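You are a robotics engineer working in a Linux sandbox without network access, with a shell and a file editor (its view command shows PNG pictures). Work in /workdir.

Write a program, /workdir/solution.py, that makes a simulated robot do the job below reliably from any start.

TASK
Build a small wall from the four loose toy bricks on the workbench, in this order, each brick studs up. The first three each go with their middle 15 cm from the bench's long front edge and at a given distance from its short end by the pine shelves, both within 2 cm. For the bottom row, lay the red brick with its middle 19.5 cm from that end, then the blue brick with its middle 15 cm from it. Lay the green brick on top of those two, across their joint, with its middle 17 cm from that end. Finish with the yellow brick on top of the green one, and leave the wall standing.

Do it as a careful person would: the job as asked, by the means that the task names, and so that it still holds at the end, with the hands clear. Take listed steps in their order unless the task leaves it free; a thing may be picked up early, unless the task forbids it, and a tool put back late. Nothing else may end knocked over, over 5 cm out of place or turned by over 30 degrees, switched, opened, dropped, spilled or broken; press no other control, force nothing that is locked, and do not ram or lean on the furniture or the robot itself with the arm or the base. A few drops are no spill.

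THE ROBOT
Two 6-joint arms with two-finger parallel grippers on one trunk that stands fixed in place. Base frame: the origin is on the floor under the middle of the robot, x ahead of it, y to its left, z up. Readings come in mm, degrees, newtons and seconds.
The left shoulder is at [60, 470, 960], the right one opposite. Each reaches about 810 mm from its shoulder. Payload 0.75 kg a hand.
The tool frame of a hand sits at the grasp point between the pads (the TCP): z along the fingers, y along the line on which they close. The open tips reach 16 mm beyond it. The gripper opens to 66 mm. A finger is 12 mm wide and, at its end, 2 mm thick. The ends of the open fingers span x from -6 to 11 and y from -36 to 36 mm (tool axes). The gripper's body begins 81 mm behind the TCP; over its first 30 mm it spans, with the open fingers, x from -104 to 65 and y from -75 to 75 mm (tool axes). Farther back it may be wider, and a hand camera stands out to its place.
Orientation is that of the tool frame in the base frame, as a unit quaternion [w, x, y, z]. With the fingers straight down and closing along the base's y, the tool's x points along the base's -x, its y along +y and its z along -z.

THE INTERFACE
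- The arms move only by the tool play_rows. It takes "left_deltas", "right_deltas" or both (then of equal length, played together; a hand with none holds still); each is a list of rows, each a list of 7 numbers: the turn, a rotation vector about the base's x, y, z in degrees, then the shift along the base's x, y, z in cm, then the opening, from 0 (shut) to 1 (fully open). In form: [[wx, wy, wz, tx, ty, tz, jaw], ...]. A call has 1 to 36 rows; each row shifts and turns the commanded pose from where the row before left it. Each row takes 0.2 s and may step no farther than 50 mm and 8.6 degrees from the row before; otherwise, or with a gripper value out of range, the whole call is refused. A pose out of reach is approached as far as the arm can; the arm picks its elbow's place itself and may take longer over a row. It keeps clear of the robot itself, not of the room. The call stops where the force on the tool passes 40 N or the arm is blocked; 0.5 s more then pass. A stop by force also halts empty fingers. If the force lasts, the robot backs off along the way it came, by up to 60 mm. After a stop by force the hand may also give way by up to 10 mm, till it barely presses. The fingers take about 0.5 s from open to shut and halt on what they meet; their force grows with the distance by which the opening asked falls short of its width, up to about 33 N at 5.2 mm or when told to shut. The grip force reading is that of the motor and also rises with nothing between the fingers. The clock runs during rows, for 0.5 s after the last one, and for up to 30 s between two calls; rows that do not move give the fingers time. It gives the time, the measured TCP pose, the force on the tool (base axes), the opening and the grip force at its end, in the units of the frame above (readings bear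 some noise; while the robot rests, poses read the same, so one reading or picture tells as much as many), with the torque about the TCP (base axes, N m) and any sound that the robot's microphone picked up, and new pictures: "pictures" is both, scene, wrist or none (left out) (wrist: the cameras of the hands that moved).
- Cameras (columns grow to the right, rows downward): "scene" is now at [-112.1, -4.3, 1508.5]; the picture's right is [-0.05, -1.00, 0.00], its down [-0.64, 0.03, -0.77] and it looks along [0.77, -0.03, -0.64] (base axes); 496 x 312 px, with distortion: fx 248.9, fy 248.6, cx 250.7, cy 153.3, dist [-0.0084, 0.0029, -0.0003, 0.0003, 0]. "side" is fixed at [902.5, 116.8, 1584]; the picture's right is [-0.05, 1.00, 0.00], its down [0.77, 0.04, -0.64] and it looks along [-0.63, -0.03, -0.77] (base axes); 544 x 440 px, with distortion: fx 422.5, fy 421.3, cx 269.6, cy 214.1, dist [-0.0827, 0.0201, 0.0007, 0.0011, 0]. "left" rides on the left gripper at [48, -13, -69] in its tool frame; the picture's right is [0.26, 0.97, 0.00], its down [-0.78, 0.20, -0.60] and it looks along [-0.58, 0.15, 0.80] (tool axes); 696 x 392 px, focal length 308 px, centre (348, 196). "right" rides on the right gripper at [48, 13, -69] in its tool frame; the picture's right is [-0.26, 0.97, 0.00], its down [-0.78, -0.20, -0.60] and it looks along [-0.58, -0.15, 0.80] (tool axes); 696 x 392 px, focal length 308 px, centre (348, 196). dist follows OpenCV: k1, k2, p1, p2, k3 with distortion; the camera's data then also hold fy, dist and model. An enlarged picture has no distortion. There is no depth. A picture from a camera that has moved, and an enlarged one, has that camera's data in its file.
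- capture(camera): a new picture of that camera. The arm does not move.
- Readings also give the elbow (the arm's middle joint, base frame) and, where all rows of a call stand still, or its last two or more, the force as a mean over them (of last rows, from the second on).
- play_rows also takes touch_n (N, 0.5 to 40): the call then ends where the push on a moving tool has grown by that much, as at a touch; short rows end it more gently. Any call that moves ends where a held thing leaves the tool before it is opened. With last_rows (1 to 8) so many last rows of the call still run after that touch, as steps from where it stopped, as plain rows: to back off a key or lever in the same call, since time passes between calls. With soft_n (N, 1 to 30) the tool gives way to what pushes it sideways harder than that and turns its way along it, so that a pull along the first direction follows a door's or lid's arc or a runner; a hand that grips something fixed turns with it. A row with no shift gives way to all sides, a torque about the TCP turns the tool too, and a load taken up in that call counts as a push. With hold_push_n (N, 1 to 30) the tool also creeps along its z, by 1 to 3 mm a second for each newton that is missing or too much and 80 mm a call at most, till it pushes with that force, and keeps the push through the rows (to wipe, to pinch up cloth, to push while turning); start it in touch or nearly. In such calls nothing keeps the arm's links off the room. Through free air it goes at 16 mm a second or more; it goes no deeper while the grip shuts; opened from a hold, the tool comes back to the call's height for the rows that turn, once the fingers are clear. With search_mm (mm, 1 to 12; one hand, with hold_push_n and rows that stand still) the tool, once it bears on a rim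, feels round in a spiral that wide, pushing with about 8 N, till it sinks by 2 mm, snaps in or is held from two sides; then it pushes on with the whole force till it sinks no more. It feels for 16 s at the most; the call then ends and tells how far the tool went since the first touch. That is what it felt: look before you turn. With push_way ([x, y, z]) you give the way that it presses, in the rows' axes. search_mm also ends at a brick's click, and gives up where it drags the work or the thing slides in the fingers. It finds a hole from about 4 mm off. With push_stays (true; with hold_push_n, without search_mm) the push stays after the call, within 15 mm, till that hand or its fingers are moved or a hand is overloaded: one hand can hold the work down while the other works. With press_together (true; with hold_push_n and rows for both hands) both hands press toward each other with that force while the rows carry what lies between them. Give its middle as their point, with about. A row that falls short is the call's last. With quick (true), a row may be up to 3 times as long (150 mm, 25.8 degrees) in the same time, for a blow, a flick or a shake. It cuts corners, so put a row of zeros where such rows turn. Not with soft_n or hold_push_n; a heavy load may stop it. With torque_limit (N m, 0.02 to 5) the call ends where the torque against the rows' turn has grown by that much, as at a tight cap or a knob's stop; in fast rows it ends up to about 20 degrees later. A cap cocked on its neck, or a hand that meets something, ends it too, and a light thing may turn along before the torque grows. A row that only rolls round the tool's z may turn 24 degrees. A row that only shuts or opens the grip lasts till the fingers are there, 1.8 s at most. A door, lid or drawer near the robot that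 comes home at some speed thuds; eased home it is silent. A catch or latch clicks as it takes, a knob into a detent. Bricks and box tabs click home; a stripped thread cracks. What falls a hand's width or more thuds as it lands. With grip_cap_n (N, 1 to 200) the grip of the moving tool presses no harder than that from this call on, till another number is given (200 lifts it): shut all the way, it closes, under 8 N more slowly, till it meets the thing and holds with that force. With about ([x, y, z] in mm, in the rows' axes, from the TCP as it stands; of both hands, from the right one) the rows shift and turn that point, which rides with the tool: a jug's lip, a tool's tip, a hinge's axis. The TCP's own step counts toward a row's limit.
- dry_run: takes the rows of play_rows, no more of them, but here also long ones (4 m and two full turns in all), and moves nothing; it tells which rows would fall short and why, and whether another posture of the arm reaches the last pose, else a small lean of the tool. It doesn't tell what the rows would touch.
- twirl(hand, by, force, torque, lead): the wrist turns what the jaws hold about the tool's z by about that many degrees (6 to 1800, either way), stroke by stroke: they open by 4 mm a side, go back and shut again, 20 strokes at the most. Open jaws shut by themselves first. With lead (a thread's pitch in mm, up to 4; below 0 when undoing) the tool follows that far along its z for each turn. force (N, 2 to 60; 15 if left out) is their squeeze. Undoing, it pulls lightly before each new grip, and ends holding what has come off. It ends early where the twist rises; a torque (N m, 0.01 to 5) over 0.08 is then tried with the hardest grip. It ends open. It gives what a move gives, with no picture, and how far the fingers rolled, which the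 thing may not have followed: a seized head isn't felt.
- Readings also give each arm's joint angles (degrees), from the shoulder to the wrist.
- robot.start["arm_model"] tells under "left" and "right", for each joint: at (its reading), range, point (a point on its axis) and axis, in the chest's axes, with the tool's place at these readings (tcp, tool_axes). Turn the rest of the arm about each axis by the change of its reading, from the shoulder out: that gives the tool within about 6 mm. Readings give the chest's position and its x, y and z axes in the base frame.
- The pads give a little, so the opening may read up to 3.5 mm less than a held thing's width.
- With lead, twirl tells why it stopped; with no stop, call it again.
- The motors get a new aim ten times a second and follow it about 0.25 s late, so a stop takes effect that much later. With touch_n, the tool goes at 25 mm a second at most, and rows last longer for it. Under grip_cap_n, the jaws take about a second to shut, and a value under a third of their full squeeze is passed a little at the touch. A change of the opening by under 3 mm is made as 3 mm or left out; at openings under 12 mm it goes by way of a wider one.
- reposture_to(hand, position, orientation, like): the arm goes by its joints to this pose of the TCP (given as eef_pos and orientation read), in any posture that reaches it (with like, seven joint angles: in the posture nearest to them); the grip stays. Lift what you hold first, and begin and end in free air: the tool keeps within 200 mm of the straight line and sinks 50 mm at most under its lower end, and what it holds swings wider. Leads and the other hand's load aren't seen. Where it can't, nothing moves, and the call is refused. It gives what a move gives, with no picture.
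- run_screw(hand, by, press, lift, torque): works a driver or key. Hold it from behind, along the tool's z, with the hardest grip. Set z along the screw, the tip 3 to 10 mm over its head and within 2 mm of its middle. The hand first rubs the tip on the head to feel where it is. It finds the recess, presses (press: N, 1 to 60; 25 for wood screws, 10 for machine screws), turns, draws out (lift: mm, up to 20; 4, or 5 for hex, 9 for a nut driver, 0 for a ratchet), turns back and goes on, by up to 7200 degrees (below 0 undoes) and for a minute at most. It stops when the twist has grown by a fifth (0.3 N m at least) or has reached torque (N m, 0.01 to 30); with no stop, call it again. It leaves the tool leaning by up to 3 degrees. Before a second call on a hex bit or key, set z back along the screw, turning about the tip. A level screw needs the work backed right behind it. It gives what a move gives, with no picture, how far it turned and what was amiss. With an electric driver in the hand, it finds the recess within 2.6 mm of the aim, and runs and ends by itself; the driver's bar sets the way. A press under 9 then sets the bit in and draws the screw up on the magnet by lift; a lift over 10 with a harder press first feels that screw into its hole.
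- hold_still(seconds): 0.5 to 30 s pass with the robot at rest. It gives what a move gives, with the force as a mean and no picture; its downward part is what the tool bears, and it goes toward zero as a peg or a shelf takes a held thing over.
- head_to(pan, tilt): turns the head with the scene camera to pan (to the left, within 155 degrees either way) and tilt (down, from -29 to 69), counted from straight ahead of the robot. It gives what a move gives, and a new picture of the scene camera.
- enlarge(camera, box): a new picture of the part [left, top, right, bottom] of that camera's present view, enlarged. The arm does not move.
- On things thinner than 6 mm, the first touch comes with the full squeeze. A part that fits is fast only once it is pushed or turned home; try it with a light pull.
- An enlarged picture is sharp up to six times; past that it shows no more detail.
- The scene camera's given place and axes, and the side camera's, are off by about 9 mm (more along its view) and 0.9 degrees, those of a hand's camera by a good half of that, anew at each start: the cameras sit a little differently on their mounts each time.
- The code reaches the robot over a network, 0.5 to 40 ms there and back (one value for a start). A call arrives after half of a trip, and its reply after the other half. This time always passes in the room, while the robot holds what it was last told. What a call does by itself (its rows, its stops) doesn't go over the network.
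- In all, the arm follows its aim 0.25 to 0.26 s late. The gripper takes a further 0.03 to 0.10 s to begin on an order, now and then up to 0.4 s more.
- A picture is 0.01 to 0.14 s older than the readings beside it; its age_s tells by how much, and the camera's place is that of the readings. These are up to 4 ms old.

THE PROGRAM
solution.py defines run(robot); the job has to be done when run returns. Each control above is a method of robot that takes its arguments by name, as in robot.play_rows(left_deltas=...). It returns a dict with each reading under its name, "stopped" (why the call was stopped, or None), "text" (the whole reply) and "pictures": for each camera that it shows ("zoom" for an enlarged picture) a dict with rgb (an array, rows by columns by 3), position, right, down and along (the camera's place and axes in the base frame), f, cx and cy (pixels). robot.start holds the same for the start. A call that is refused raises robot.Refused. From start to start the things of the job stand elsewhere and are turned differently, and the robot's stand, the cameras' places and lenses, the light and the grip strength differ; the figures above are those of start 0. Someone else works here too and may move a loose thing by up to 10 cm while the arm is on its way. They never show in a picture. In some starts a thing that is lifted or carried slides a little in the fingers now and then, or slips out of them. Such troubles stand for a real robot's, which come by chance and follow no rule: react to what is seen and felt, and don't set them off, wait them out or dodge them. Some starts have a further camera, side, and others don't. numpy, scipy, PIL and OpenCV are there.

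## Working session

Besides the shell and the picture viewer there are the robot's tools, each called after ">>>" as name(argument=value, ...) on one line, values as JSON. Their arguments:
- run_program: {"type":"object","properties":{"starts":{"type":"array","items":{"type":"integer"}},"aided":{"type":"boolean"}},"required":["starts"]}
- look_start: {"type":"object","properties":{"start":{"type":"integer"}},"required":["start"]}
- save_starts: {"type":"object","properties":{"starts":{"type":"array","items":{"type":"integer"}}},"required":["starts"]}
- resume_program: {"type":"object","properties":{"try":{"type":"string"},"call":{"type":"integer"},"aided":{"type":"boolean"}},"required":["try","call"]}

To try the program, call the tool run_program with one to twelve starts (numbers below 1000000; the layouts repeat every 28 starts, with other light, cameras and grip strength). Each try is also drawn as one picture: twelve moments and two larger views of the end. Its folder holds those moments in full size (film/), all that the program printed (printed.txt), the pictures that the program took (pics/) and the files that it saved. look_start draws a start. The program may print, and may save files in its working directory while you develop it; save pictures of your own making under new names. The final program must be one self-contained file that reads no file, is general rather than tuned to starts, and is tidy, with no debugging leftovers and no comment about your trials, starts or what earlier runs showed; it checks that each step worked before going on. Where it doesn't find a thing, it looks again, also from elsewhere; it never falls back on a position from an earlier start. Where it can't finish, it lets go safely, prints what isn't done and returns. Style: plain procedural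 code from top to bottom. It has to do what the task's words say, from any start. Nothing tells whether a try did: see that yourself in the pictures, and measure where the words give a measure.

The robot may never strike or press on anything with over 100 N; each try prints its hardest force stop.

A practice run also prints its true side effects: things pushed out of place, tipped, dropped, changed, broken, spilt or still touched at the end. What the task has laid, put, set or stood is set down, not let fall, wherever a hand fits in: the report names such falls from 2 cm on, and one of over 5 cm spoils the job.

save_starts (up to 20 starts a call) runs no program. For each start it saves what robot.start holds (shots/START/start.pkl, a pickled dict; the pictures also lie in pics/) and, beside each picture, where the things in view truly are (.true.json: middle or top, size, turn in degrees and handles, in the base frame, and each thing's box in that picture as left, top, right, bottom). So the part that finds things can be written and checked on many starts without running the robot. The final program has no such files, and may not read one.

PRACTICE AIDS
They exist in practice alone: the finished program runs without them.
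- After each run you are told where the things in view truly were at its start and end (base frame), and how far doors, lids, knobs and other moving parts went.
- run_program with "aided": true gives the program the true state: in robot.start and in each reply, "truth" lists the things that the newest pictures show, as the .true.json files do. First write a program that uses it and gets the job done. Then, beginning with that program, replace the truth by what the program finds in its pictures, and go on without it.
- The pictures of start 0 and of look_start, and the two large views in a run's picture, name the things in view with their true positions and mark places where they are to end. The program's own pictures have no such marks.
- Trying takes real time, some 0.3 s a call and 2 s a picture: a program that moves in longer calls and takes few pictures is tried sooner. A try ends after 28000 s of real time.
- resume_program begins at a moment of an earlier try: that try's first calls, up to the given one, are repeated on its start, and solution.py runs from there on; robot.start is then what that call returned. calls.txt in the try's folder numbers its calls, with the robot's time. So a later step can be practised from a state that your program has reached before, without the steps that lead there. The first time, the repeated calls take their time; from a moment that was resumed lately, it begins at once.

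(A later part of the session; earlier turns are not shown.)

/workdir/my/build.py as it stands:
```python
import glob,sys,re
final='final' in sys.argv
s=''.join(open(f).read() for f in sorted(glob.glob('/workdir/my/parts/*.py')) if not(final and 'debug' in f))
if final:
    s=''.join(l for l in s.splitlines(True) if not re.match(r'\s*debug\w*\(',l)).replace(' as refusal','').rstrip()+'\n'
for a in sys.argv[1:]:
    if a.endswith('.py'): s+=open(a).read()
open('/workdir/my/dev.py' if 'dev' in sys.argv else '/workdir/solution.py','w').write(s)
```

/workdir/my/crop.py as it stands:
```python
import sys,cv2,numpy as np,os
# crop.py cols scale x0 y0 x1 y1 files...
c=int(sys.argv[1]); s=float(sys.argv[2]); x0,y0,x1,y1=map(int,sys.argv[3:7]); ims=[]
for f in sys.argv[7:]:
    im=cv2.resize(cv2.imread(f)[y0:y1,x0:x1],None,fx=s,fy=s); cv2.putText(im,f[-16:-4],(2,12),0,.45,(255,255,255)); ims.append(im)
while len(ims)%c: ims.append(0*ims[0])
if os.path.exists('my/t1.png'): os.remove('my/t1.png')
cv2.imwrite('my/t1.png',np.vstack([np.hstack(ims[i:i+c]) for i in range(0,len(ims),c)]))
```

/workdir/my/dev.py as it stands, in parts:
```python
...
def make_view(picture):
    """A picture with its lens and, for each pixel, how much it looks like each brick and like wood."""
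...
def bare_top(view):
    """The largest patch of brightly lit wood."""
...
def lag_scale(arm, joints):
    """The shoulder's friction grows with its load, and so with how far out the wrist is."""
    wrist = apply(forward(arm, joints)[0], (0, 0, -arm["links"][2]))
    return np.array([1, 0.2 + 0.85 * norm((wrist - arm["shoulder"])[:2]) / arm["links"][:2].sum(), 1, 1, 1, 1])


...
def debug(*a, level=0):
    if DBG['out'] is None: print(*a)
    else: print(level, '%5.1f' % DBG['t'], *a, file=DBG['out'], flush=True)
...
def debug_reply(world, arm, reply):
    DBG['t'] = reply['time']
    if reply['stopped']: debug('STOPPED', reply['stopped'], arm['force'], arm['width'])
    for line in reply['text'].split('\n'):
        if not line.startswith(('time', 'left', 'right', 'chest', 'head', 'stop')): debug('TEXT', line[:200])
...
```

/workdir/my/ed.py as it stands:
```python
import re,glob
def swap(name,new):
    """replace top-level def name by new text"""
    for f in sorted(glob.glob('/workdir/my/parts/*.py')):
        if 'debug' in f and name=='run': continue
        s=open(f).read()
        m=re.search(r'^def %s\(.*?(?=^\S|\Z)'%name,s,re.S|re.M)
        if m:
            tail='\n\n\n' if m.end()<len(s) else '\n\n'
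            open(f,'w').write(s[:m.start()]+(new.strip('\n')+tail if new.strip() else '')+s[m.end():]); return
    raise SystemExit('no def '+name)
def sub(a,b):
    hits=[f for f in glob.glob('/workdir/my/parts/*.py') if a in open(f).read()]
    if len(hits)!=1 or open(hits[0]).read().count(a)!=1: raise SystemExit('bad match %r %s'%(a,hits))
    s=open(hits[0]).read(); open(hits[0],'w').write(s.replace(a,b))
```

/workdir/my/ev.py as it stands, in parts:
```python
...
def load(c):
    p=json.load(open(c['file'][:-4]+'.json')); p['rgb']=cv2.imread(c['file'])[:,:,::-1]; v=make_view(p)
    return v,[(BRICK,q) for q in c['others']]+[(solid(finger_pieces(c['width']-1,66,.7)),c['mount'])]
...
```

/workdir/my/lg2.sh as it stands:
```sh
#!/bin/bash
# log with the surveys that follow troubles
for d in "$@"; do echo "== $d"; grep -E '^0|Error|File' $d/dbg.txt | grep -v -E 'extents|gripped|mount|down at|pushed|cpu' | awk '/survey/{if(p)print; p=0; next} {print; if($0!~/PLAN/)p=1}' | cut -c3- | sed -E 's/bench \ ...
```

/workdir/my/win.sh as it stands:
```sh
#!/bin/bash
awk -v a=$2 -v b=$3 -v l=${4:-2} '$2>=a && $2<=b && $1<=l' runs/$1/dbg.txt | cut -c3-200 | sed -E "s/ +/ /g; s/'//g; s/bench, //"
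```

>>> run_program(starts=[66,67,68,69,70,71,72,73,74])

```text
start 66: the program ran to its end; ended at 310 s after 191 calls; force stops 0; side effects: none; picture: runs/025_start66/film.png
truly, at the start (base frame, mm): building block middle [537.0, -22.0, 867.0], turned 178.0 degrees; bare front strip of the workbench top [1167.0, 643.0, 860.0], turned -135.0 degrees; building block middle [590.0, -64.0, 867.0], turned -75.0 degrees; building block middle [481.0, 112.0, 867.0], turned -37.0 degrees; building block middle [511.0, 48.0, 867.0], turned -42.0 degrees; wood screw middle [619.0, -202.0, 898.0], slid to 0.0 (shut 0.0, open 15.0); batten with a screw middle [619.0, -202.0, 877.0], turned -135.0 degrees; orange-banded battery pack middle [659.0, -94.0, 885.0], turned -135.0 degrees
truly, at the end (base frame, mm): building block middle [580.0, 22.0, 867.0], turned -135.0 degrees; bare front strip of the workbench top [1167.0, 643.0, 860.0], turned -135.0 degrees; building block middle [547.0, -9.0, 867.0], turned 45.0 degrees; building block middle [566.0, 5.0, 881.0], turned 45.0 degrees; building block middle [566.0, 4.0, 895.0], turned 45.0 degrees; wood screw middle [619.0, -202.0, 898.0], slid to 0.0 (shut 0.0, open 15.0); batten with a screw middle [619.0, -202.0, 877.0], turned -135.0 degrees
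truly, parts that move: wood screw slides from 0 (shut) to 15 (open) mm: 0 at the start, 0 to 0 on the way, 0 at the end; cordless driver trigger slides from 0 (shut) to 8 (open) mm: -0 at the start, -0 to -0 on the way, -0 at the end; cordless driver chuck turns from 0 (shut) to 360 (open) degrees: 0 at the start, 0 to 0 on the way, 0 at the end; bench drawer marked drivers slides from 0 (shut) to 464 (open) mm: 0 at the start, 0 to 0 on the way, 0 at the end; battery charger drain key slides from 0 (shut) to 3 (open) mm: -0 at the start, -0 to -0 on the way, -0 at the end; battery tester test key slides from 0 (shut) to 3 (open) mm: -0 at the start, -0 to -0 on the way, -0 at the end
red: row 1, 19.6 cm from the end, 15.2 cm from the front
blue: row 1, 15.2 cm from the end, 15.0 cm from the front
green: row 2, 17.4 cm from the end, 15.3 cm from the front
yellow: row 3, 17.4 cm from the end, 15.4 cm from the front

start 67: the program ran to its end; ended at 387 s after 225 calls; force stops 2, the hardest at 40 N; side effects: none; picture: runs/025_start67/film.png
truly, at the start (base frame, mm): building block middle [571.0, -8.0, 867.0], turned 66.0 degrees; building block middle [530.0, -88.0, 867.0], turned 70.0 degrees; building block middle [591.0, 270.0, 867.0], turned 162.0 degrees; building block middle [482.0, 107.0, 867.0], turned 74.0 degrees; building block middle [508.0, -648.0, 1091.0], turned -144.0 degrees; green block tray middle [414.0, -824.0, 1100.0], turned -135.0 degrees; building block middle [388.0, -764.0, 811.0], turned -139.0 degrees; building block middle [352.0, -801.0, 811.0], turned -143.0 degrees; building block middle [545.0, -609.0, 1091.0], turned -139.0 degrees; building block middle [316.0, -839.0, 811.0], turned -142.0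 degrees; building block middle [417.0, -789.0, 811.0], turned -138.0 degrees; building block middle [455.0, -751.0, 811.0], turned -136.0 degrees; building block middle [573.0, -639.0, 1091.0], turned -125.0 degrees; building block middle [383.0, -829.0, 811.0], turned -143.0 degrees; building block middle [504.0, -644.0, 811.0], turned -142.0 degrees; blue block tray middle [414.0, -824.0, 820.0], turned -133.0 degrees
truly, at the end (base frame, mm): building block middle [544.0, 55.0, 867.0], turned 46.0 degrees; bare front strip of the workbench top [1131.0, 679.0, 860.0], turned -135.0 degrees; building block middle [514.0, 23.0, 867.0], turned -135.0 degrees; building block middle [530.0, 39.0, 881.0], turned -135.0 degrees; building block middle [532.0, 38.0, 895.0], turned 45.0 degrees; wood screw middle [583.0, -166.0, 898.0], slid to 0.0 (shut 0.0, open 15.0); batten with a screw middle [583.0, -166.0, 877.0], turned -135.0 degrees; building block middle [580.0, -570.0, 1091.0], turned -137.0 degrees; building block middle [545.0, -609.0, 1091.0], turned -139.0 degrees; cordless driver chuck middle [659.0, -211.0, 885.0], turned to 0.0 degrees (shut 0.0, open 360.0); building block middle [508.0, -648.0, 1091.0], turned -144.0 degrees
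truly, parts that move: wood screw slides from 0 (shut) to 15 (open) mm: 0 at the start, 0 to 0 on the way, 0 at the end; cordless driver chuck turns from 0 (shut) to 360 (open) degrees: 0 at the start, 0 to 0 on the way, 0 at the end; cordless driver trigger slides from 0 (shut) to 8 (open) mm: -0 at the start, -0 to -0 on the way, -0 at the end; bench drawer marked drivers slides from 0 (shut) to 464 (open) mm: 0 at the start, 0 to 0 on the way, 0 at the end; battery charger drain key slides from 0 (shut) to 3 (open) mm: -0 at the start, -0 to -0 on the way, -0 at the end; battery tester test key slides from 0 (shut) to 3 (open) mm: -0 at the start, -0 to -0 on the way, -0 at the end
red: row 1, 19.5 cm from the end, 15.2 cm from the front
blue: row 1, 15.0 cm from the end, 15.3 cm from the front
green: row 2, 17.3 cm from the end, 15.3 cm from the front
yellow: row 3, 17.4 cm from the end, 15.5 cm from the front

start 68: the program ran to its end; ended at 224 s after 142 calls; force stops 0; side effects: none; picture: runs/025_start68/film.png
truly, at the start (base frame, mm): building block middle [616.0, 166.0, 867.0], turned 169.0 degrees; building block middle [411.0, 33.0, 867.0], turned 76.0 degrees; building block middle [606.0, 243.0, 867.0], turned 37.0 degrees; building block middle [317.0, 78.0, 867.0], turned -53.0 degrees; wood screw middle [548.0, -131.0, 898.0], slid to 0.0 (shut 0.0, open 15.0); batten with a screw middle [548.0, -131.0, 877.0], turned -135.0 degrees; orange-banded battery pack middle [589.0, -23.0, 885.0], turned -135.0 degrees; cordless driver trigger middle [640.0, -100.0, 885.0], slid to -0.0 (shut 0.0, open 8.0); cordless driver chuck middle [624.0, -175.0, 885.0], turned to 0.0 degrees (shut 0.0, open 360.0); cordless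 driver middle [638.0, -94.0, 885.0], turned -135.0 degrees; white-banded battery pack middle [689.0, -251.0, 880.0], turned -135.0 degrees
truly, at the end (base frame, mm): building block middle [510.0, 91.0, 867.0], turned -135.0 degrees; bare front strip of the workbench top [1096.0, 714.0, 860.0], turned -135.0 degrees; building block middle [480.0, 58.0, 867.0], turned 45.0 degrees; building block middle [495.0, 75.0, 881.0], turned 45.0 degrees; building block middle [495.0, 74.0, 895.0], turned 45.0 degrees; wood screw middle [548.0, -131.0, 898.0], slid to 0.0 (shut 0.0, open 15.0); batten with a screw middle [548.0, -131.0, 877.0], turned -135.0 degrees; cordless driver chuck middle [624.0, -175.0, 885.0], turned to 0.0 degrees (shut 0.0, open 360.0); building block middle [538.0, -603.0, 1091.0], turned -125.0 degrees; building block middle [545.0, -536.0, 811.0], turned -136.0 degrees; building block middle [611.0, -526.0, 1091.0], turned -145.0 degrees
truly, parts that move: wood screw slides from 0 (shut) to 15 (open) mm: 0 at the start, 0 to 0 on the way, 0 at the end; cordless driver trigger slides from 0 (shut) to 8 (open) mm: -0 at the start, -0 to -0 on the way, -0 at the end; cordless driver chuck turns from 0 (shut) to 360 (open) degrees: 0 at the start, 0 to 0 on the way, 0 at the end; battery charger drain key slides from 0 (shut) to 3 (open) mm: -0 at the start, -0 to -0 on the way, -0 at the end; bench drawer marked drivers slides from 0 (shut) to 464 (open) mm: 0 at the start, 0 to 0 on the way, 0 at the end; battery tester test key slides from 0 (shut) to 3 (open) mm: -0 at the start, -0 to -0 on the way, -0 at the end
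red: row 1, 19.6 cm from the end, 15.2 cm from the front
blue: row 1, 15.1 cm from the end, 15.4 cm from the front
green: row 2, 17.3 cm from the end, 15.3 cm from the front
yellow: row 3, 17.3 cm from the end, 15.3 cm from the front

start 69: the program ran to its end; ended at 213 s after 142 calls; force stops 0; side effects: none; picture: runs/025_start69/film.png
truly, at the start (base frame, mm): building block middle [608.0, 143.0, 867.0], turned -105.0 degrees; bare front strip of the workbench top [1131.0, 679.0, 860.0], turned -135.0 degrees; building block middle [565.0, -30.0, 867.0], turned -4.0 degrees; building block middle [486.0, 132.0, 867.0], turned 0.0 degrees; building block middle [411.0, 88.0, 867.0], turned -79.0 degrees; wood screw middle [583.0, -166.0, 898.0], slid to 0.0 (shut 0.0, open 15.0); batten with a screw middle [583.0, -166.0, 877.0], turned -135.0 degrees; orange-banded battery pack middle [624.0, -58.0, 885.0], turned -135.0 degrees; cordless driver trigger middle [675.0, -135.0, 885.0], slid to -0.0 (shut 0.0, open 8.0); cordless driver chuck middle [659.0, -211.0, 885.0], turned to 0.0 degrees (shut 0.0, open 360.0); cordless driver middle [674.0, -129.0, 885.0], turned -135.0 degrees
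truly, at the end (base frame, mm): building block middle [547.0, 56.0, 867.0], turned -135.0 degrees; bare front strip of the workbench top [1131.0, 679.0, 860.0], turned -135.0 degrees; building block middle [514.0, 25.0, 867.0], turned 45.0 degrees; building block middle [531.0, 39.0, 881.0], turned 44.0 degrees; building block middle [532.0, 39.0, 895.0], turned -135.0 degrees; wood screw middle [583.0, -166.0, 898.0], slid to 0.0 (shut 0.0, open 15.0); batten with a screw middle [583.0, -166.0, 877.0], turned -135.0 degrees; cordless driver chuck middle [659.0, -211.0, 885.0], turned to 0.0 degrees (shut 0.0, open 360.0)
truly, parts that move: wood screw slides from 0 (shut) to 15 (open) mm: 0 at the start, 0 to 0 on the way, 0 at the end; cordless driver trigger slides from 0 (shut) to 8 (open) mm: -0 at the start, -0 to -0 on the way, -0 at the end; cordless driver chuck turns from 0 (shut) to 360 (open) degrees: 0 at the start, 0 to 0 on the way, 0 at the end; bench drawer marked drivers slides from 0 (shut) to 464 (open) mm: 0 at the start, 0 to 0 on the way, 0 at the end; battery charger drain key slides from 0 (shut) to 3 (open) mm: -0 at the start, -0 to -0 on the way, -0 at the end
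red: row 1, 19.6 cm from the end, 15.3 cm from the front
blue: row 1, 15.1 cm from the end, 15.1 cm from the front
green: row 2, 17.3 cm from the end, 15.4 cm from the front
yellow: row 3, 17.4 cm from the end, 15.5 cm from the front

start 70: the program ran to its end; ended at 288 s after 180 calls; force stops 0; side effects: none; picture: runs/025_start70/film.png
truly, at the start (base frame, mm): building block middle [686.0, 165.0, 867.0], turned -66.0 degrees; building block middle [402.0, 88.0, 867.0], turned -151.0 degrees; building block middle [640.0, 241.0, 867.0], turned -12.0 degrees; building block middle [449.0, 136.0, 867.0], turned -134.0 degrees; wood screw middle [619.0, -131.0, 898.0], slid to 0.0 (shut 0.0, open 15.0); batten with a screw middle [619.0, -131.0, 877.0], turned -135.0 degrees; orange-banded battery pack middle [659.0, -23.0, 885.0], turned -135.0 degrees
truly, at the end (base frame, mm): building block middle [580.0, 90.0, 867.0], turned -135.0 degrees; bare front strip of the workbench top [1167.0, 714.0, 860.0], turned -135.0 degrees; building block middle [550.0, 57.0, 867.0], turned -135.0 degrees; building block middle [565.0, 74.0, 881.0], turned 45.0 degrees; building block middle [565.0, 73.0, 895.0], turned -135.0 degrees; wood screw middle [619.0, -131.0, 898.0], slid to 0.0 (shut 0.0, open 15.0); batten with a screw middle [619.0, -131.0, 877.0], turned -135.0 degrees
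truly, parts that move: wood screw slides from 0 (shut) to 15 (open) mm: 0 at the start, 0 to 0 on the way, 0 at the end; cordless driver trigger slides from 0 (shut) to 8 (open) mm: -0 at the start, -0 to -0 on the way, -0 at the end; bench drawer marked drivers slides from 0 (shut) to 464 (open) mm: 0 at the start, 0 to 0 on the way, 0 at the end; battery charger drain key slides from 0 (shut) to 3 (open) mm: -0 at the start, -0 to -0 on the way, -0 at the end; cordless driver chuck turns from 0 (shut) to 360 (open) degrees: 0 at the start, 0 to 0 on the way, 0 at the end; battery tester test key slides from 0 (shut) to 3 (open) mm: -0 at the start, -0 to -0 on the way, -0 at the end
red: row 1, 19.5 cm from the end, 15.3 cm from the front
blue: row 1, 14.9 cm from the end, 15.5 cm from the front
green: row 2, 17.2 cm from the end, 15.3 cm from the front
yellow: row 3, 17.1 cm from the end, 15.4 cm from the front

start 71: the program ran to its end; ended at 247 s after 166 calls; force stops 0; side effects: none; picture: runs/025_start71/film.png
truly, at the start (base frame, mm): building block middle [523.0, 164.0, 867.0], turned -98.0 degrees; building block middle [503.0, -1.0, 867.0], turned 179.0 degrees; building block middle [438.0, 142.0, 867.0], turned -172.0 degrees; building block middle [410.0, 83.0, 867.0], turned -75.0 degrees; wood screw middle [548.0, -131.0, 898.0], slid to 0.0 (shut 0.0, open 15.0); batten with a screw middle [548.0, -131.0, 877.0], turned -135.0 degrees; orange-banded battery pack middle [589.0, -23.0, 885.0], turned -135.0 degrees; cordless driver chuck middle [624.0, -175.0, 885.0], turned to 0.0 degrees (shut 0.0, open 360.0); cordless driver trigger middle [640.0, -100.0, 885.0], slid to -0.0 (shut 0.0, open 8.0); cordless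 driver middle [638.0, -94.0, 885.0], turned -135.0 degrees; white-banded battery pack middle [689.0, -251.0, 880.0], turned -135.0 degrees
truly, at the end (base frame, mm): building block middle [509.0, 35.0, 867.0], turned -45.0 degrees; bare front strip of the workbench top [1096.0, 714.0, 860.0], turned -135.0 degrees; building block middle [477.0, 69.0, 867.0], turned -45.0 degrees; building block middle [495.0, 51.0, 881.0], turned 135.0 degrees; building block middle [494.0, 49.0, 895.0], turned -45.0 degrees; wood screw middle [548.0, -131.0, 898.0], slid to 0.0 (shut 0.0, open 15.0); batten with a screw middle [548.0, -131.0, 877.0], turned -135.0 degrees; cordless driver chuck middle [624.0, -175.0, 885.0], turned to 0.0 degrees (shut 0.0, open 360.0); building block middle [538.0, -603.0, 1091.0], turned -125.0 degrees; building block middle [611.0, -526.0, 1091.0], turned -145.0 degrees; building block middle [545.0, -536.0, 811.0], turned -136.0 degrees; building block middle [469.0, -608.0, 811.0], turned -142.0 degrees
truly, parts that move: wood screw slides from 0 (shut) to 15 (open) mm: 0 at the start, 0 to 0 on the way, 0 at the end; cordless driver chuck turns from 0 (shut) to 360 (open) degrees: 0 at the start, 0 to 0 on the way, 0 at the end; cordless driver trigger slides from 0 (shut) to 8 (open) mm: -0 at the start, -0 to -0 on the way, -0 at the end; bench drawer marked drivers slides from 0 (shut) to 464 (open) mm: 0 at the start, 0 to 0 on the way, 0 at the end; battery charger drain key slides from 0 (shut) to 3 (open) mm: -0 at the start, -0 to -0 on the way, -0 at the end
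red: row 1, 19.7 cm from the end, 14.9 cm from the front
blue: row 1, 15.1 cm from the end, 15.0 cm from the front
green: row 2, 17.6 cm from the end, 14.9 cm from the front
yellow: row 3, 17.7 cm from the end, 14.8 cm from the front

start 72: the program ran to its end; ended at 218 s after 140 calls; force stops 0; side effects: none; picture: runs/025_start72/film.png
truly, at the start (base frame, mm): building block middle [614.0, 156.0, 867.0], turned 104.0 degrees; bare front strip of the workbench top [1167.0, 643.0, 860.0], turned -135.0 degrees; building block middle [566.0, -115.0, 867.0], turned 150.0 degrees; building block middle [684.0, 135.0, 867.0], turned -89.0 degrees; building block middle [460.0, -40.0, 867.0], turned -132.0 degrees; wood screw middle [619.0, -202.0, 898.0], slid to 0.0 (shut 0.0, open 15.0); batten with a screw middle [619.0, -202.0, 877.0], turned -135.0 degrees; orange-banded battery pack middle [659.0, -94.0, 885.0], turned -135.0 degrees
truly, at the end (base frame, mm): building block middle [580.0, 20.0, 867.0], turned 45.0 degrees; bare front strip of the workbench top [1167.0, 643.0, 860.0], turned -135.0 degrees; building block middle [549.0, -11.0, 867.0], turned -135.0 degrees; building block middle [565.0, 5.0, 881.0], turned -135.0 degrees; building block middle [566.0, 5.0, 895.0], turned -135.0 degrees; wood screw middle [619.0, -202.0, 898.0], slid to 0.0 (shut 0.0, open 15.0); batten with a screw middle [619.0, -202.0, 877.0], turned -135.0 degrees
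truly, parts that move: wood screw slides from 0 (shut) to 15 (open) mm: 0 at the start, 0 to 0 on the way, 0 at the end; bench drawer marked drivers slides from 0 (shut) to 464 (open) mm: 0 at the start, 0 to 0 on the way, 0 at the end; battery charger drain key slides from 0 (shut) to 3 (open) mm: -0 at the start, -0 to -0 on the way, -0 at the end; cordless driver trigger slides from 0 (shut) to 8 (open) mm: -0 at the start, -0 to -0 on the way, -0 at the end; cordless driver chuck turns from 0 (shut) to 360 (open) degrees: 0 at the start, 0 to 0 on the way, 0 at the end; battery tester test key slides from 0 (shut) to 3 (open) mm: -0 at the start, -0 to -0 on the way, -0 at the end
red: row 1, 19.4 cm from the end, 15.2 cm from the front
blue: row 1, 15.1 cm from the end, 15.2 cm from the front
green: row 2, 17.3 cm from the end, 15.2 cm from the front
yellow: row 3, 17.3 cm from the end, 15.3 cm from the front

start 73: the program ran to its end; ended at 324 s after 203 calls; force stops 0; side effects: none; picture: runs/025_start73/film.png
truly, at the start (base frame, mm): building block middle [606.0, 202.0, 867.0], turned 173.0 degrees; building block middle [561.0, -21.0, 867.0], turned 90.0 degrees; building block middle [509.0, 165.0, 867.0], turned 57.0 degrees; building block middle [486.0, 81.0, 867.0], turned -61.0 degrees; wood screw middle [583.0, -166.0, 898.0], slid to 0.0 (shut 0.0, open 15.0); batten with a screw middle [583.0, -166.0, 877.0], turned -135.0 degrees; orange-banded battery pack middle [624.0, -58.0, 885.0], turned -135.0 degrees; cordless driver trigger middle [675.0, -135.0, 885.0], slid to -0.0 (shut 0.0, open 8.0); cordless driver chuck middle [659.0, -211.0, 885.0], turned to 0.0 degrees (shut 0.0, open 360.0)
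truly, at the end (base frame, mm): building block middle [545.0, 57.0, 867.0], turned -135.0 degrees; bare front strip of the workbench top [1131.0, 679.0, 860.0], turned -135.0 degrees; building block middle [513.0, 26.0, 867.0], turned 45.0 degrees; building block middle [530.0, 39.0, 881.0], turned 45.0 degrees; building block middle [531.0, 39.0, 895.0], turned -135.0 degrees; wood screw middle [583.0, -166.0, 898.0], slid to 0.0 (shut 0.0, open 15.0); batten with a screw middle [583.0, -166.0, 877.0], turned -135.0 degrees; cordless driver chuck middle [659.0, -211.0, 885.0], turned to 0.0 degrees (shut 0.0, open 360.0)
truly, parts that move: wood screw slides from 0 (shut) to 15 (open) mm: 0 at the start, 0 to 0 on the way, 0 at the end; cordless driver trigger slides from 0 (shut) to 8 (open) mm: -0 at the start, -0 to -0 on the way, -0 at the end; cordless driver chuck turns from 0 (shut) to 360 (open) degrees: 0 at the start, 0 to 0 on the way, 0 at the end; battery charger drain key slides from 0 (shut) to 3 (open) mm: -0 at the start, -0 to -0 on the way, -0 at the end; bench drawer marked drivers slides from 0 (shut) to 464 (open) mm: 0 at the start, 0 to 0 on the way, 0 at the end; battery tester test key slides from 0 (shut) to 3 (open) mm: -0 at the start, -0 to -0 on the way, -0 at the end
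red: row 1, 19.6 cm from the end, 15.1 cm from the front
blue: row 1, 15.1 cm from the end, 15.0 cm from the front
green: row 2, 17.3 cm from the end, 15.3 cm from the front
yellow: row 3, 17.3 cm from the end, 15.4 cm from the front

start 74: the program ran to its end; ended at 250 s after 160 calls; force stops 0; side effects: none; picture: runs/025_start74/film.png
truly, at the start (base frame, mm): building block middle [494.0, 182.0, 867.0], turned -116.0 degrees; building block middle [574.0, -1.0, 867.0], turned 41.0 degrees; building block middle [623.0, 271.0, 867.0], turned -22.0 degrees; building block middle [457.0, 7.0, 867.0], turned -139.0 degrees; wood screw middle [619.0, -131.0, 898.0], slid to 0.0 (shut 0.0, open 15.0); batten with a screw middle [619.0, -131.0, 877.0], turned -135.0 degrees; orange-banded battery pack middle [659.0, -23.0, 885.0], turned -135.0 degrees; cordless driver chuck middle [695.0, -175.0, 885.0], turned to 0.0 degrees (shut 0.0, open 360.0); cordless driver trigger middle [711.0, -100.0, 885.0], slid to -0.0 (shut 0.0, open 8.0); cordless driver middle [709.0, -94.0, 885.0], turned -135.0 degrees
truly, at the end (base frame, mm): building block middle [579.0, 91.0, 867.0], turned -135.0 degrees; bare front strip of the workbench top [1167.0, 714.0, 860.0], turned -135.0 degrees; building block middle [548.0, 57.0, 867.0], turned 45.0 degrees; building block middle [566.0, 72.0, 881.0], turned 45.0 degrees; building block middle [567.0, 73.0, 895.0], turned -135.0 degrees; wood screw middle [619.0, -131.0, 898.0], slid to 0.0 (shut 0.0, open 15.0); batten with a screw middle [619.0, -131.0, 877.0], turned -135.0 degrees
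truly, parts that move: wood screw slides from 0 (shut) to 15 (open) mm: 0 at the start, 0 to 0 on the way, 0 at the end; cordless driver chuck turns from 0 (shut) to 360 (open) degrees: 0 at the start, 0 to 0 on the way, 0 at the end; cordless driver trigger slides from 0 (shut) to 8 (open) mm: -0 at the start, -0 to -0 on the way, -0 at the end; bench drawer marked drivers slides from 0 (shut) to 464 (open) mm: 0 at the start, 0 to 0 on the way, 0 at the end; battery charger drain key slides from 0 (shut) to 3 (open) mm: -0 at the start, -0 to -0 on the way, -0 at the end; battery tester test key slides from 0 (shut) to 3 (open) mm: -0 at the start, -0 to -0 on the way, -0 at the end
red: row 1, 19.4 cm from the end, 15.1 cm from the front
blue: row 1, 14.8 cm from the end, 15.3 cm from the front
green: row 2, 17.2 cm from the end, 15.4 cm from the front
yellow: row 3, 17.2 cm from the end, 15.4 cm from the front
```

```bash
cd /workdir && grep -h extents runs/025_*/dbg.txt runs/021_*/dbg.txt runs/017_*/dbg.txt; my/lg2.sh runs/025_start67 runs/025_start66 runs/025_start73; ls runs/025_start71/pics | head
```

```text
0   0.0 extents 608.9085324615093 2140.8717908105627
0   0.0 extents 579.3815648561861 1844.8887241943125
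0   0.0 extents 2908.4110862642788 3090.1675209575396
0   0.0 extents 731.0054498948441 3984.020344119682
0   0.0 extents 581.7975686686889 2723.1207387656364
0   0.0 extents 598.9163435621439 3906.480631762581
0   0.0 extents 3090.216740898868 1715.2781829168964
0   0.0 extents 602.2147574765761 1227.823460794576
0   0.0 extents 588.1571396920414 2453.1441618167178
0   0.0 extents 538.4399182243928 2359.9603544730817
0   0.0 extents 608.3150100966235 3434.271688610718
0   0.0 extents 579.7964229850082 2084.3965021850413
0   0.0 extents 601.0704143202164 2666.709114142836
0   0.0 extents 589.0008121108075 1998.1090798142
0   0.0 extents 560.098226157406 3303.6053374130124
0   0.0 extents 463.33519671295323 4051.0183099981446
0   0.0 extents 590.8965928557376 2590.144877129835
0   0.0 extents 609.6891968174509 3160.872615523889
0   0.0 extents 568.7360577451519 1974.040936493525
0   0.0 extents 562.5374694415771 2199.682111193584
0   0.0 extents 607.1763259655422 3081.7359447836784
0   0.0 extents 569.3736639888106 4287.63792823111
0   0.0 extents 601.9352613368887 3924.2865743214757
0   0.0 extents 625.8410552958366 1691.022230065676
0   0.0 extents 574.7822129999814 2730.368170177671
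0   0.0 extents 614.9942942297173 1772.4762857567987
== runs/025_start67
 0 PLAN 0 red left size 40 tilt 40 cost 3 wall
 28 PLAN 0 red left size 40 tilt 40 cost 3 wall
 36 REFOUND red [238 241 0 ] 0
 36 PICK: seen True [-39 55 31 -1 0 -2]
 36 MOVE FAILED None 66.1
 44 survey 17 r [237 242 0 ] 22/0 b [ 82 242 0 ] 25/0 g [381 32 0 ] -64/0 y [187 70 0 ] 29/0
 44 PLAN 0 red left size 40 tilt 45 cost 7 wall
 62 STOPPED stopped in row 5 (left hand): the force on the tool passed its limit at 40 N (the readings are from after the stop); t
 62 MOVE FAILED None 52.8
 69 survey 23 r [236 242 0 ] 22/0 b [ 82 242 0 ] 25/0 g [381 32 0 ] -64/0 y [187 70 0 ] 29/0
 69 PLAN 0 red left size 40 tilt 45 cost 8 wall
 91 STOPPED stopped in row 4 (left hand): the force on the tool passed its limit at 40 N (the readings are from after the stop); t
 91 MOVE FAILED red 38.8
111 survey 32 r [226 214 0 ] -0/0 b [ 82 242 0 ] 25/0 g [381 32 0 ] -64/0 y [186 70 0 ] 29/0
111 PLAN 0 red left size 40 tilt 40 cost 4 wall
154 PLAN 1 blue right size 40 tilt 30 cost 3 ([80, 70, 0], -210, 0)
171 PLAN 1 blue right size 40 tilt 30 cost 3 ([80, 70, 0], -210, 0)
217 MOVE FAILED blue 38.8
243 survey 63 r [194 152 0] 0/0 b [83 70 0 ] -70/0 g [381 32 0 ] -64/0 y [187 70 0 ] 29/0
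243 PLAN 1 blue left size 40 tilt 25 cost 0 wall
303 PLAN 2 green left size 40 tilt 25 cost 1 wall
346 PLAN 3 yellow left size 40 tilt 30 cost 0 wall
== runs/025_start66
 0 PLAN 0 red right size 20 tilt 45 cost 4 wall
 29 PLAN 0 red right size 20 tilt 45 cost 3 wall
 77 PLAN 1 blue right size 40 tilt 35 cost 4 ([80, 70, 0], -210, 0)
121 PLAN 1 blue right size 20 tilt 35 cost 0 wall
163 PLAN 2 green left size 40 tilt 35 cost 1 wall
178 PLAN 2 green left size 40 tilt 35 cost 1 wall
218 PLAN 3 yellow left size 20 tilt 30 cost 4 ([290, 70, 0], -210, 0)
269 PLAN 3 yellow left size 40 tilt 35 cost 1 wall
== runs/025_start73
 0 PLAN 0 red left size 20 tilt 25 cost 2 ([350, 70, 0], -211, 0)
 27 PLAN 0 red left size 20 tilt 25 cost 2 ([350, 70, 0], -211, 0)
 65 PLAN 0 red left size 40 tilt 25 cost 0 wall
107 PLAN 1 blue right size 40 tilt 40 cost 5 ([80, 70, 0], -210, 0)
124 PLAN 1 blue right size 40 tilt 40 cost 5 ([80, 70, 0], -210, 0)
149 LAY: not seen
149 MOVE FAILED blue 38.9
174 survey 52 r [196 150 0] -0/0 b [76 68 0 ] 61/0 g [247 48 0 ] 12/0 y [171 91 0 ] 74/0
174 PLAN 1 blue left size 40 tilt 25 cost 0 wall
237 PLAN 2 green left size 40 tilt 25 cost 0 wall
279 PLAN 3 yellow left size 40 tilt 30 cost 0 wall
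000_left.json
000_left.png
000_right.json
000_right.png
000_scene.json
000_scene.png
000_side.json
000_side.png
003_scene.json
003_scene.png
```

```bash
cd /workdir && ls runs/025_start71/pics | head -16 | tail -8; cat > my/t_ext.py <<'E'
import sys,cv2,numpy as np,json
sys.path.insert(0,'/workdir/my')
import dev as S
ims=[]
for r in sys.argv[1:]:
    p=json.load(open(f'runs/{r}/pics/003_scene.json')); rgb=cv2.imread(f'runs/{r}/pics/003_scene.png')[:,:,::-1]
    p['rgb']=rgb
    if 'f' not in p: print(p.keys())
    v=S.make_view(p); m=S.bare_top(v)
    o=rgb.copy(); o[m]=(o[m]*0.5+np.array([0,127,0])).astype(np.uint8)
    ims.append(np.hstack([rgb,o]))
cv2.imwrite('my/t1.png',np.vstack(ims)[:,:,::-1])
E
python3 my/build.py dev; python3 my/t_ext.py 025_start71 025_start68
```

```text
003_scene.json
003_scene.png
004_zoom.json
004_zoom.png
005_zoom.json
005_zoom.png
006_zoom.json
006_zoom.png
```

View /workdir/my/t1.png

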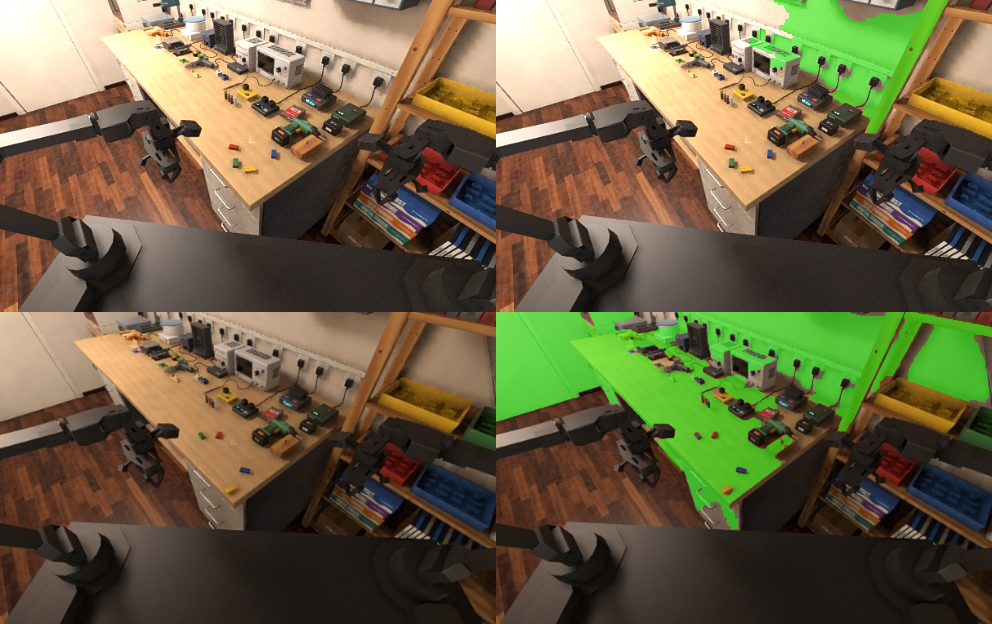

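```bash
cd /workdir && my/win.sh 025_start67 185 243 1 | cut -c1-150 | head -60; echo; my/win.sh 025_start73 140 152 2 | cut -c1-150 | tail -30
```

```text
186.3 settle [-3.4 -3.1 -1.3 -0.7 -0.1 0.2] [-5.6 -4.4 3.1]
188.7 settle [-2.2 -1.5 -1.5 -0.5 0.1 0.4] [-18.4 -19.4 -0.8]
191.4 settle [-1.9 0.5 -2.5 -0.4 0.1 0.1] [-18.8 -19.4 0.3]
194.1 settle [-1.6 -0.1 -1.4 -0.2 0.1 0.4] [-19.1 -18.7 -0.7]
194.1 view 53 b[ 82.2 243.1] g[381.3 32.5] y[187. 70.6] r[194.7 152.1]
194.1 pick 0 [-1.6 -0.3 -1.3 -0.3 0.1 0.3]
196.6 gripped 38.8
198.2 grip change [-0.3 -1.1 0.3 -0. 0.6 -0.4] width 38.8
198.2 view 54 g[381.3 32.5] y[187. 70.6] r[194.7 152.1]
206.9 grip change [-0.1 -0.3 -0.2 0.3 0.3 0. ] width 38.8
206.9 view 55 g[381.3 32.5] y[187. 70.6] r[194.7 152.1]
206.9 lay [ 1.6 1.2 -8.5 0.5 0.9 -0.1]
208.9 settle [ 1.3 -1.7 -1. 0.3 0.4 -0.3] [-14.5 -15.3 0.3]
211.2 settle [-0.3 -1.9 -2. 0.1 0.4 -0. ] [-17.2 -19.9 -0.5]
213.9 settle [ 0.6 -1.1 -1. 0.1 0.3 0. ] [-18.6 -19.1 -0.5]
213.9 grip change [ 0.1 0.3 0.1 0.3 -0.2 0.3] width 38.8
213.9 view 56 g[381.3 32.5] y[187. 70.6] r[194.7 152.1]
213.9 lay [ 0.6 -0.9 -1.1 0.4 0.2 -0.2]
215.6 down 3.1 gap 6.8 [-2.8 -2.7 -3.7]
217.9 down 1.1 gap 9.3 [4. 5.2 5.5]
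217.9 MOVE FAILED blue 38.8
224.6 down 11.4 gap 11.2 [14.2 19.9 -2.3]
226.3 down 9.4 gap 11.0 [ 8.1 12.9 -1.3]
228.4 down 7.4 gap 13.1 [-3.7 -5.5 3. ]
230.9 down 5.4 gap 10.5 [-7.1 -9.8 1.4]
233.5 down 3.4 gap 9.6 [ 0.1 -2.2 4.7]
233.5 down at [78.5 71.8 8.7] 1
237.3 view 57 g[381.2 32.5] y[187. 70.6] r[194.6 152.2] b[78.2 71.7]

140.8 gripped 38.9
142.3 fit held blue (0.96, 73, 105)
142.3 grip change [-0.1 0.1 -0. 0.6 -0.3 -0.3] width 38.9
142.3 fit sight green None
142.3 fit sight red (1.0, 44, 82)
142.3 surprise [right, red] 0.7 [ 0.6 -0.1 -0.1 0.6 0.2 0. ]
142.3 fit sight yellow None
142.3 view 45 g[247.1 48.3] y[171.3 91.5] r[196.1 150. ]
149.5 fit held blue None
149.5 fit sight green None
149.5 fit sight red (1.0, 17, 18)
149.5 surprise [right, red] 1.3 [ 2.5 -0.5 -1.8 0.9 0.4 0.4]
149.5 fit sight yellow (0.75, 41, 33)
149.5 surprise [right, yellow] 4.8 [ 0.9 -1.5 1.1 -0.2 -1.2 0.4]
149.5 view 46 g[247. 48.3] y[171.3 91.5] r[196.1 150. ]
149.5 LAY: not seen
149.5 MOVE FAILED blue 38.9
```

```bash
cd /workdir && my/win.sh 025_start67 44 112 1 | cut -c1-170; grep STOPPED runs/025_start67/dbg.txt
```

```text
 44.8 view 13
 44.8 view 14
 44.8 view 15
 44.8 view 16
 44.8 view 17
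 44.8 survey 17 bench [298.9 23. 852.8 44.7] r [237. 242.2 -0. ] 22/0 b [ 82.1 242.8 0. ] 25/0 g [381.9 32.5 -0. ] -64/0 y [187. 70.7 0. ] 29/0
 44.8 PLAN 0 red left size 40.0 tilt 45 slide 0 room 13 cost 7.7 wall
 58.4 view 18 r[236.9 242.1] b[ 82.1 242.8] g[381.9 32.5] y[187. 70.7]
 58.4 pick 20 [ 11.7 -13.8 -23.8 -0.3 -0.3 -0.9]
 61.0 settle [ 0.4 -0.7 3.2 -0. -0.3 -0.2] [-26.6 24.3 -0.8]
 62.5 STOPPED stopped in row 5 (left hand): the force on the tool passed its limit at 40 N (the readings are from after the stop); the commanded pose is now the measured 
 62.5 MOVE FAILED None 52.8
 69.7 view 19
 69.7 view 20
 69.7 view 21
 69.7 view 22
 69.7 view 23
 69.7 survey 23 bench [298.9 23.3 853.1 44.7] r [236.6 242.1 -0. ] 22/0 b [ 82.1 242.7 0. ] 25/0 g [381.8 32.5 -0. ] -64/0 y [187. 70.6 0. ] 29/0
 69.7 PLAN 0 red left size 40.0 tilt 45 slide 0 room 13 cost 8.3 wall
 83.5 view 24 r[236.6 242.1] b[ 82.1 242.7] g[381.8 32.5] y[187. 70.6]
 83.5 pick 20 [ 14.7 -13.7 -23.8 -0.4 -0.3 -0.3]
 86.1 settle [ 1.7 -0.2 1.3 -0.1 -0.2 0. ] [-25.8 24. -0.7]
 86.1 view 25 r[236.7 242.2] b[ 82.1 242.7] g[381.9 32.6] y[187. 70.6]
 86.1 pick 20 [ 2. 0. 1.9 -0. -0.1 -0. ]
 86.1 pick 0 [ 11.9 -8.8 -18.1 -0. -0.1 -0. ]
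 88.6 settle [ 1.6 0.3 1. -0.2 -0.2 0. ] [-28.6 25.2 -0.2]
 88.6 view 26 r[236.7 242.3] b[ 82.1 242.7] g[381.8 32.6] y[186.9 70.6]
 88.6 pick 0 [ 1.8 0.6 1.3 -0.1 -0.1 0.1]
 90.4 gripped 38.8
 91.6 STOPPED stopped in row 4 (left hand): the force on the tool passed its limit at 40 N (the readings are from after the stop); the commanded pose is now the measured 
 91.6 MOVE FAILED red 38.8
 96.8 down 2.1 gap 3.4 [14. -9.4 -3.1]
 98.5 down 0.1 gap 1.2 [ 5.8 -4. 6.8]
 99.8 down -1.9 gap 1.1 [-3.8 2.4 6.3]
 99.8 down at [226.9 214.4 0.2] 0
104.1 view 27 b[ 82.2 242.7] g[381.8 32.6] y[186.9 70.6] r[227.1 214.2]
111.0 view 28
111.0 view 29
111.0 view 30
111.0 view 31
111.0 view 32
111.0 survey 32 bench [299.5 23.3 855.1 44.6] r [226.8 214.8 -0. ] -0/0 b [ 82.2 242.7 0. ] 25/0 g [381.8 32.6 -0. ] -64/0 y [186.9 70.6 0. ] 29/0
111.0 PLAN 0 red left size 40.0 tilt 40 slide 0 room 13 cost 4.8 wall
0  62.5 STOPPED stopped in row 5 (left hand): the force on the tool passed its limit at 40 N (the readings are from after the stop); the commanded pose is now the measured one [-1.5  1.7  2.6] 52.8
0  91.6 STOPPED stopped in row 4 (left hand): the force on the tool passed its limit at 40 N (the readings are from after the stop); the commanded pose is now the measured one [-20.7  18.6  -0.4] 38.8
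```

```bash
cd /workdir && ls runs/025_start67 | grep -v -E '^(v|w)[0-9]'; awk '{print substr($0,1,200)}' runs/025_start67/calls.txt | sed -n '118,136p'
```

```text
calls.txt
dbg.txt
film
film.png
pics
printed.txt
solution.py
118 206.9 s capture
119 208.9 s play_rows
120 211.2 s play_rows
121 213.9 s play_rows
122 214.0 s capture
123 215.6 s play_rows
124 217.9 s play_rows
125 222.2 s play_rows
126 224.6 s play_rows
127 226.3 s play_rows
128 228.4 s play_rows
129 230.9 s play_rows
130 233.5 s play_rows
131 235.0 s play_rows
132 237.3 s play_rows
133 237.3 s capture
134 243.2 s play_rows
135 243.2 s enlarge
136 243.2 s enlarge
```

```bash
cd /workdir && python3 my/crop.py 2 1 0 0 696 392 runs/025_start73/v045.jpg runs/025_start73/v046.jpg runs/025_start67/v056.jpg runs/025_start67/v057.jpg
```

```text
(no output)
```

View /workdir/my/t1.png

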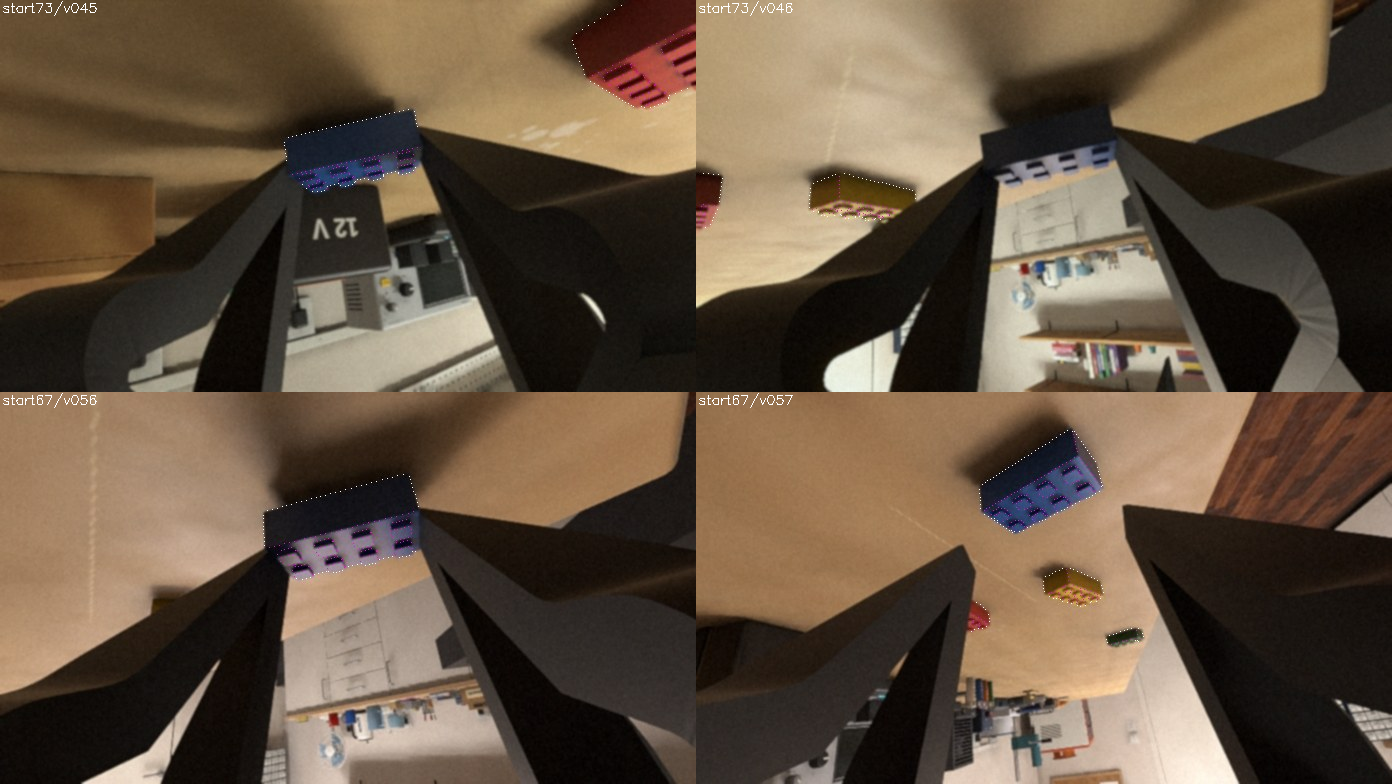

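```bash
cd /workdir && python3 - <<'E'
import sys; sys.path.insert(0,'my')
from ed import *
sub("""    if reply['stopped']: debug('STOPPED', reply['stopped'], arm['force'], arm['width'])
""","""    if reply['stopped']: debug('STOPPED', reply['stopped'][:90], arm['force'], arm['width'])
    debug('     J', arm['joints'].round(2).tolist(), 'off', (arm['joints'] - arm['aim']).round(2).tolist(), 'lag', (arm['lag'] * lag_scale(arm, arm['joints'])).round(2).tolist(), level=3)
""")
E
python3 my/build.py
```

```text
(no output)
```

>>> run_program(starts=[67], aided=true)

```text
start 67: the program ran to its end; ended at 278 s after 176 calls; force stops 0; side effects: none; picture: runs/026_start67/film.png
truly, at the start (base frame, mm): building block middle [571.0, -8.0, 867.0], turned 66.0 degrees; building block middle [530.0, -88.0, 867.0], turned 70.0 degrees; building block middle [591.0, 270.0, 867.0], turned 162.0 degrees; building block middle [482.0, 107.0, 867.0], turned 74.0 degrees; building block middle [508.0, -648.0, 1091.0], turned -144.0 degrees; green block tray middle [414.0, -824.0, 1100.0], turned -135.0 degrees; building block middle [388.0, -764.0, 811.0], turned -139.0 degrees; building block middle [352.0, -801.0, 811.0], turned -143.0 degrees; building block middle [545.0, -609.0, 1091.0], turned -139.0 degrees; building block middle [316.0, -839.0, 811.0], turned -142.0 degrees; building block middle [417.0, -789.0, 811.0], turned -138.0 degrees; building block middle [455.0, -751.0, 811.0], turned -136.0 degrees; building block middle [573.0, -639.0, 1091.0], turned -125.0 degrees; building block middle [383.0, -829.0, 811.0], turned -143.0 degrees; building block middle [504.0, -644.0, 811.0], turned -142.0 degrees; blue block tray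 middle [414.0, -824.0, 820.0], turned -133.0 degrees
truly, at the end (base frame, mm): building block middle [544.0, 57.0, 867.0], turned 45.0 degrees; bare front strip of the workbench top [1131.0, 679.0, 860.0], turned -135.0 degrees; building block middle [514.0, 24.0, 867.0], turned -135.0 degrees; building block middle [529.0, 40.0, 881.0], turned -135.0 degrees; building block middle [531.0, 41.0, 895.0], turned 45.0 degrees; wood screw middle [583.0, -166.0, 898.0], slid to 0.0 (shut 0.0, open 15.0); batten with a screw middle [583.0, -166.0, 877.0], turned -135.0 degrees; building block middle [580.0, -570.0, 1091.0], turned -137.0 degrees; building block middle [545.0, -609.0, 1091.0], turned -139.0 degrees; building block middle [508.0, -648.0, 1091.0], turned -144.0 degrees; building block middle [618.0, -534.0, 1091.0], turned -141.0 degrees
truly, parts that move: wood screw slides from 0 (shut) to 15 (open) mm: 0 at the start, 0 to 0 on the way, 0 at the end; cordless driver chuck turns from 0 (shut) to 360 (open) degrees: 0 at the start, 0 to 0 on the way, 0 at the end; cordless driver trigger slides from 0 (shut) to 8 (open) mm: -0 at the start, -0 to -0 on the way, -0 at the end; bench drawer marked drivers slides from 0 (shut) to 464 (open) mm: 0 at the start, 0 to 0 on the way, 0 at the end; battery charger drain key slides from 0 (shut) to 3 (open) mm: -0 at the start, -0 to -0 on the way, -0 at the end; battery tester test key slides from 0 (shut) to 3 (open) mm: -0 at the start, -0 to -0 on the way, -0 at the end
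red: row 1, 19.6 cm from the end, 15.1 cm from the front
blue: row 1, 15.1 cm from the end, 15.2 cm from the front
green: row 2, 17.4 cm from the end, 15.2 cm from the front
yellow: row 3, 17.5 cm from the end, 15.3 cm from the front
```

```bash
cd /workdir && my/lg2.sh runs/026_start67; grep -n -E 'PLAN 1|down' runs/026_start67/dbg.txt | head -20
```

```text
== runs/026_start67
 0 PLAN 0 red left size 40 tilt 40 cost 3 wall
 27 PLAN 0 red left size 40 tilt 40 cost 3 wall
 73 PLAN 1 blue right size 40 tilt 30 cost 3 ([80, 70, 0], -210, 0)
 91 PLAN 1 blue right size 40 tilt 30 cost 3 ([80, 70, 0], -210, 0)
134 PLAN 1 blue left size 40 tilt 25 cost 0 wall
191 PLAN 2 green left size 40 tilt 25 cost 2 wall
234 PLAN 3 yellow left size 40 tilt 30 cost 0 wall
113:1  60.2    down 1.4 gap 1.5 [-16.   14.3   2.2]
115:1  61.5    down -0.6 gap 0.4 [-2.   3.5  5.6]
117:1  62.9    down -2.6 gap -0.2 [-0.8  2.2  6.2]
118:0  62.9   down at [195.1 150.7  -0.2] 0
144:0  73.2 PLAN 1 blue right size 40.0 tilt 30 slide 0 room 13 cost 3.7 ([80.0, 70.0, 0.0], -210, 0)
174:0  91.7 PLAN 1 blue right size 40.0 tilt 30 slide 0 room 13 cost 3.7 ([80.0, 70.0, 0.0], -210, 0)
235:1 123.9    down 1.5 gap 1.2 [15.5 14.8  3. ]
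237:1 125.2    down -0.5 gap 1.1 [13.3 11.6  7.3]
238:0 125.2   down at [80.5 70.8  1.1] 0
264:0 134.3 PLAN 1 blue left size 40.0 tilt 25 slide 0 room 13 cost 0.1 wall
330:1 160.2    down 1.7 gap 1.1 [-20.3  20.8  -0.5]
332:1 161.5    down -0.3 gap 1.1 [ 7.6 -8.1  0.4]
334:1 163.2    down -2.3 gap 0.5 [-0.1 -0.8  8.1]
335:0 163.2   down at [141.4 152.1   0.5] 0
477:1 221.8    down 2.5 gap 1.9 [-13.8  11.8  -1.3]
479:1 223.0    down 0.5 gap 1.4 [-17.1  14.8   0.3]
481:1 224.3    down -1.5 gap 0.4 [-5.9  5.9  3.1]
482:0 224.3   down at [173.6 151.6  14.4] 0
582:1 264.1    down 1.4 gap 1.2 [-20.9  18.1  -3.2]
584:1 265.2    down -0.6 gap 0.7 [-12.1  10.7   2.9]
```

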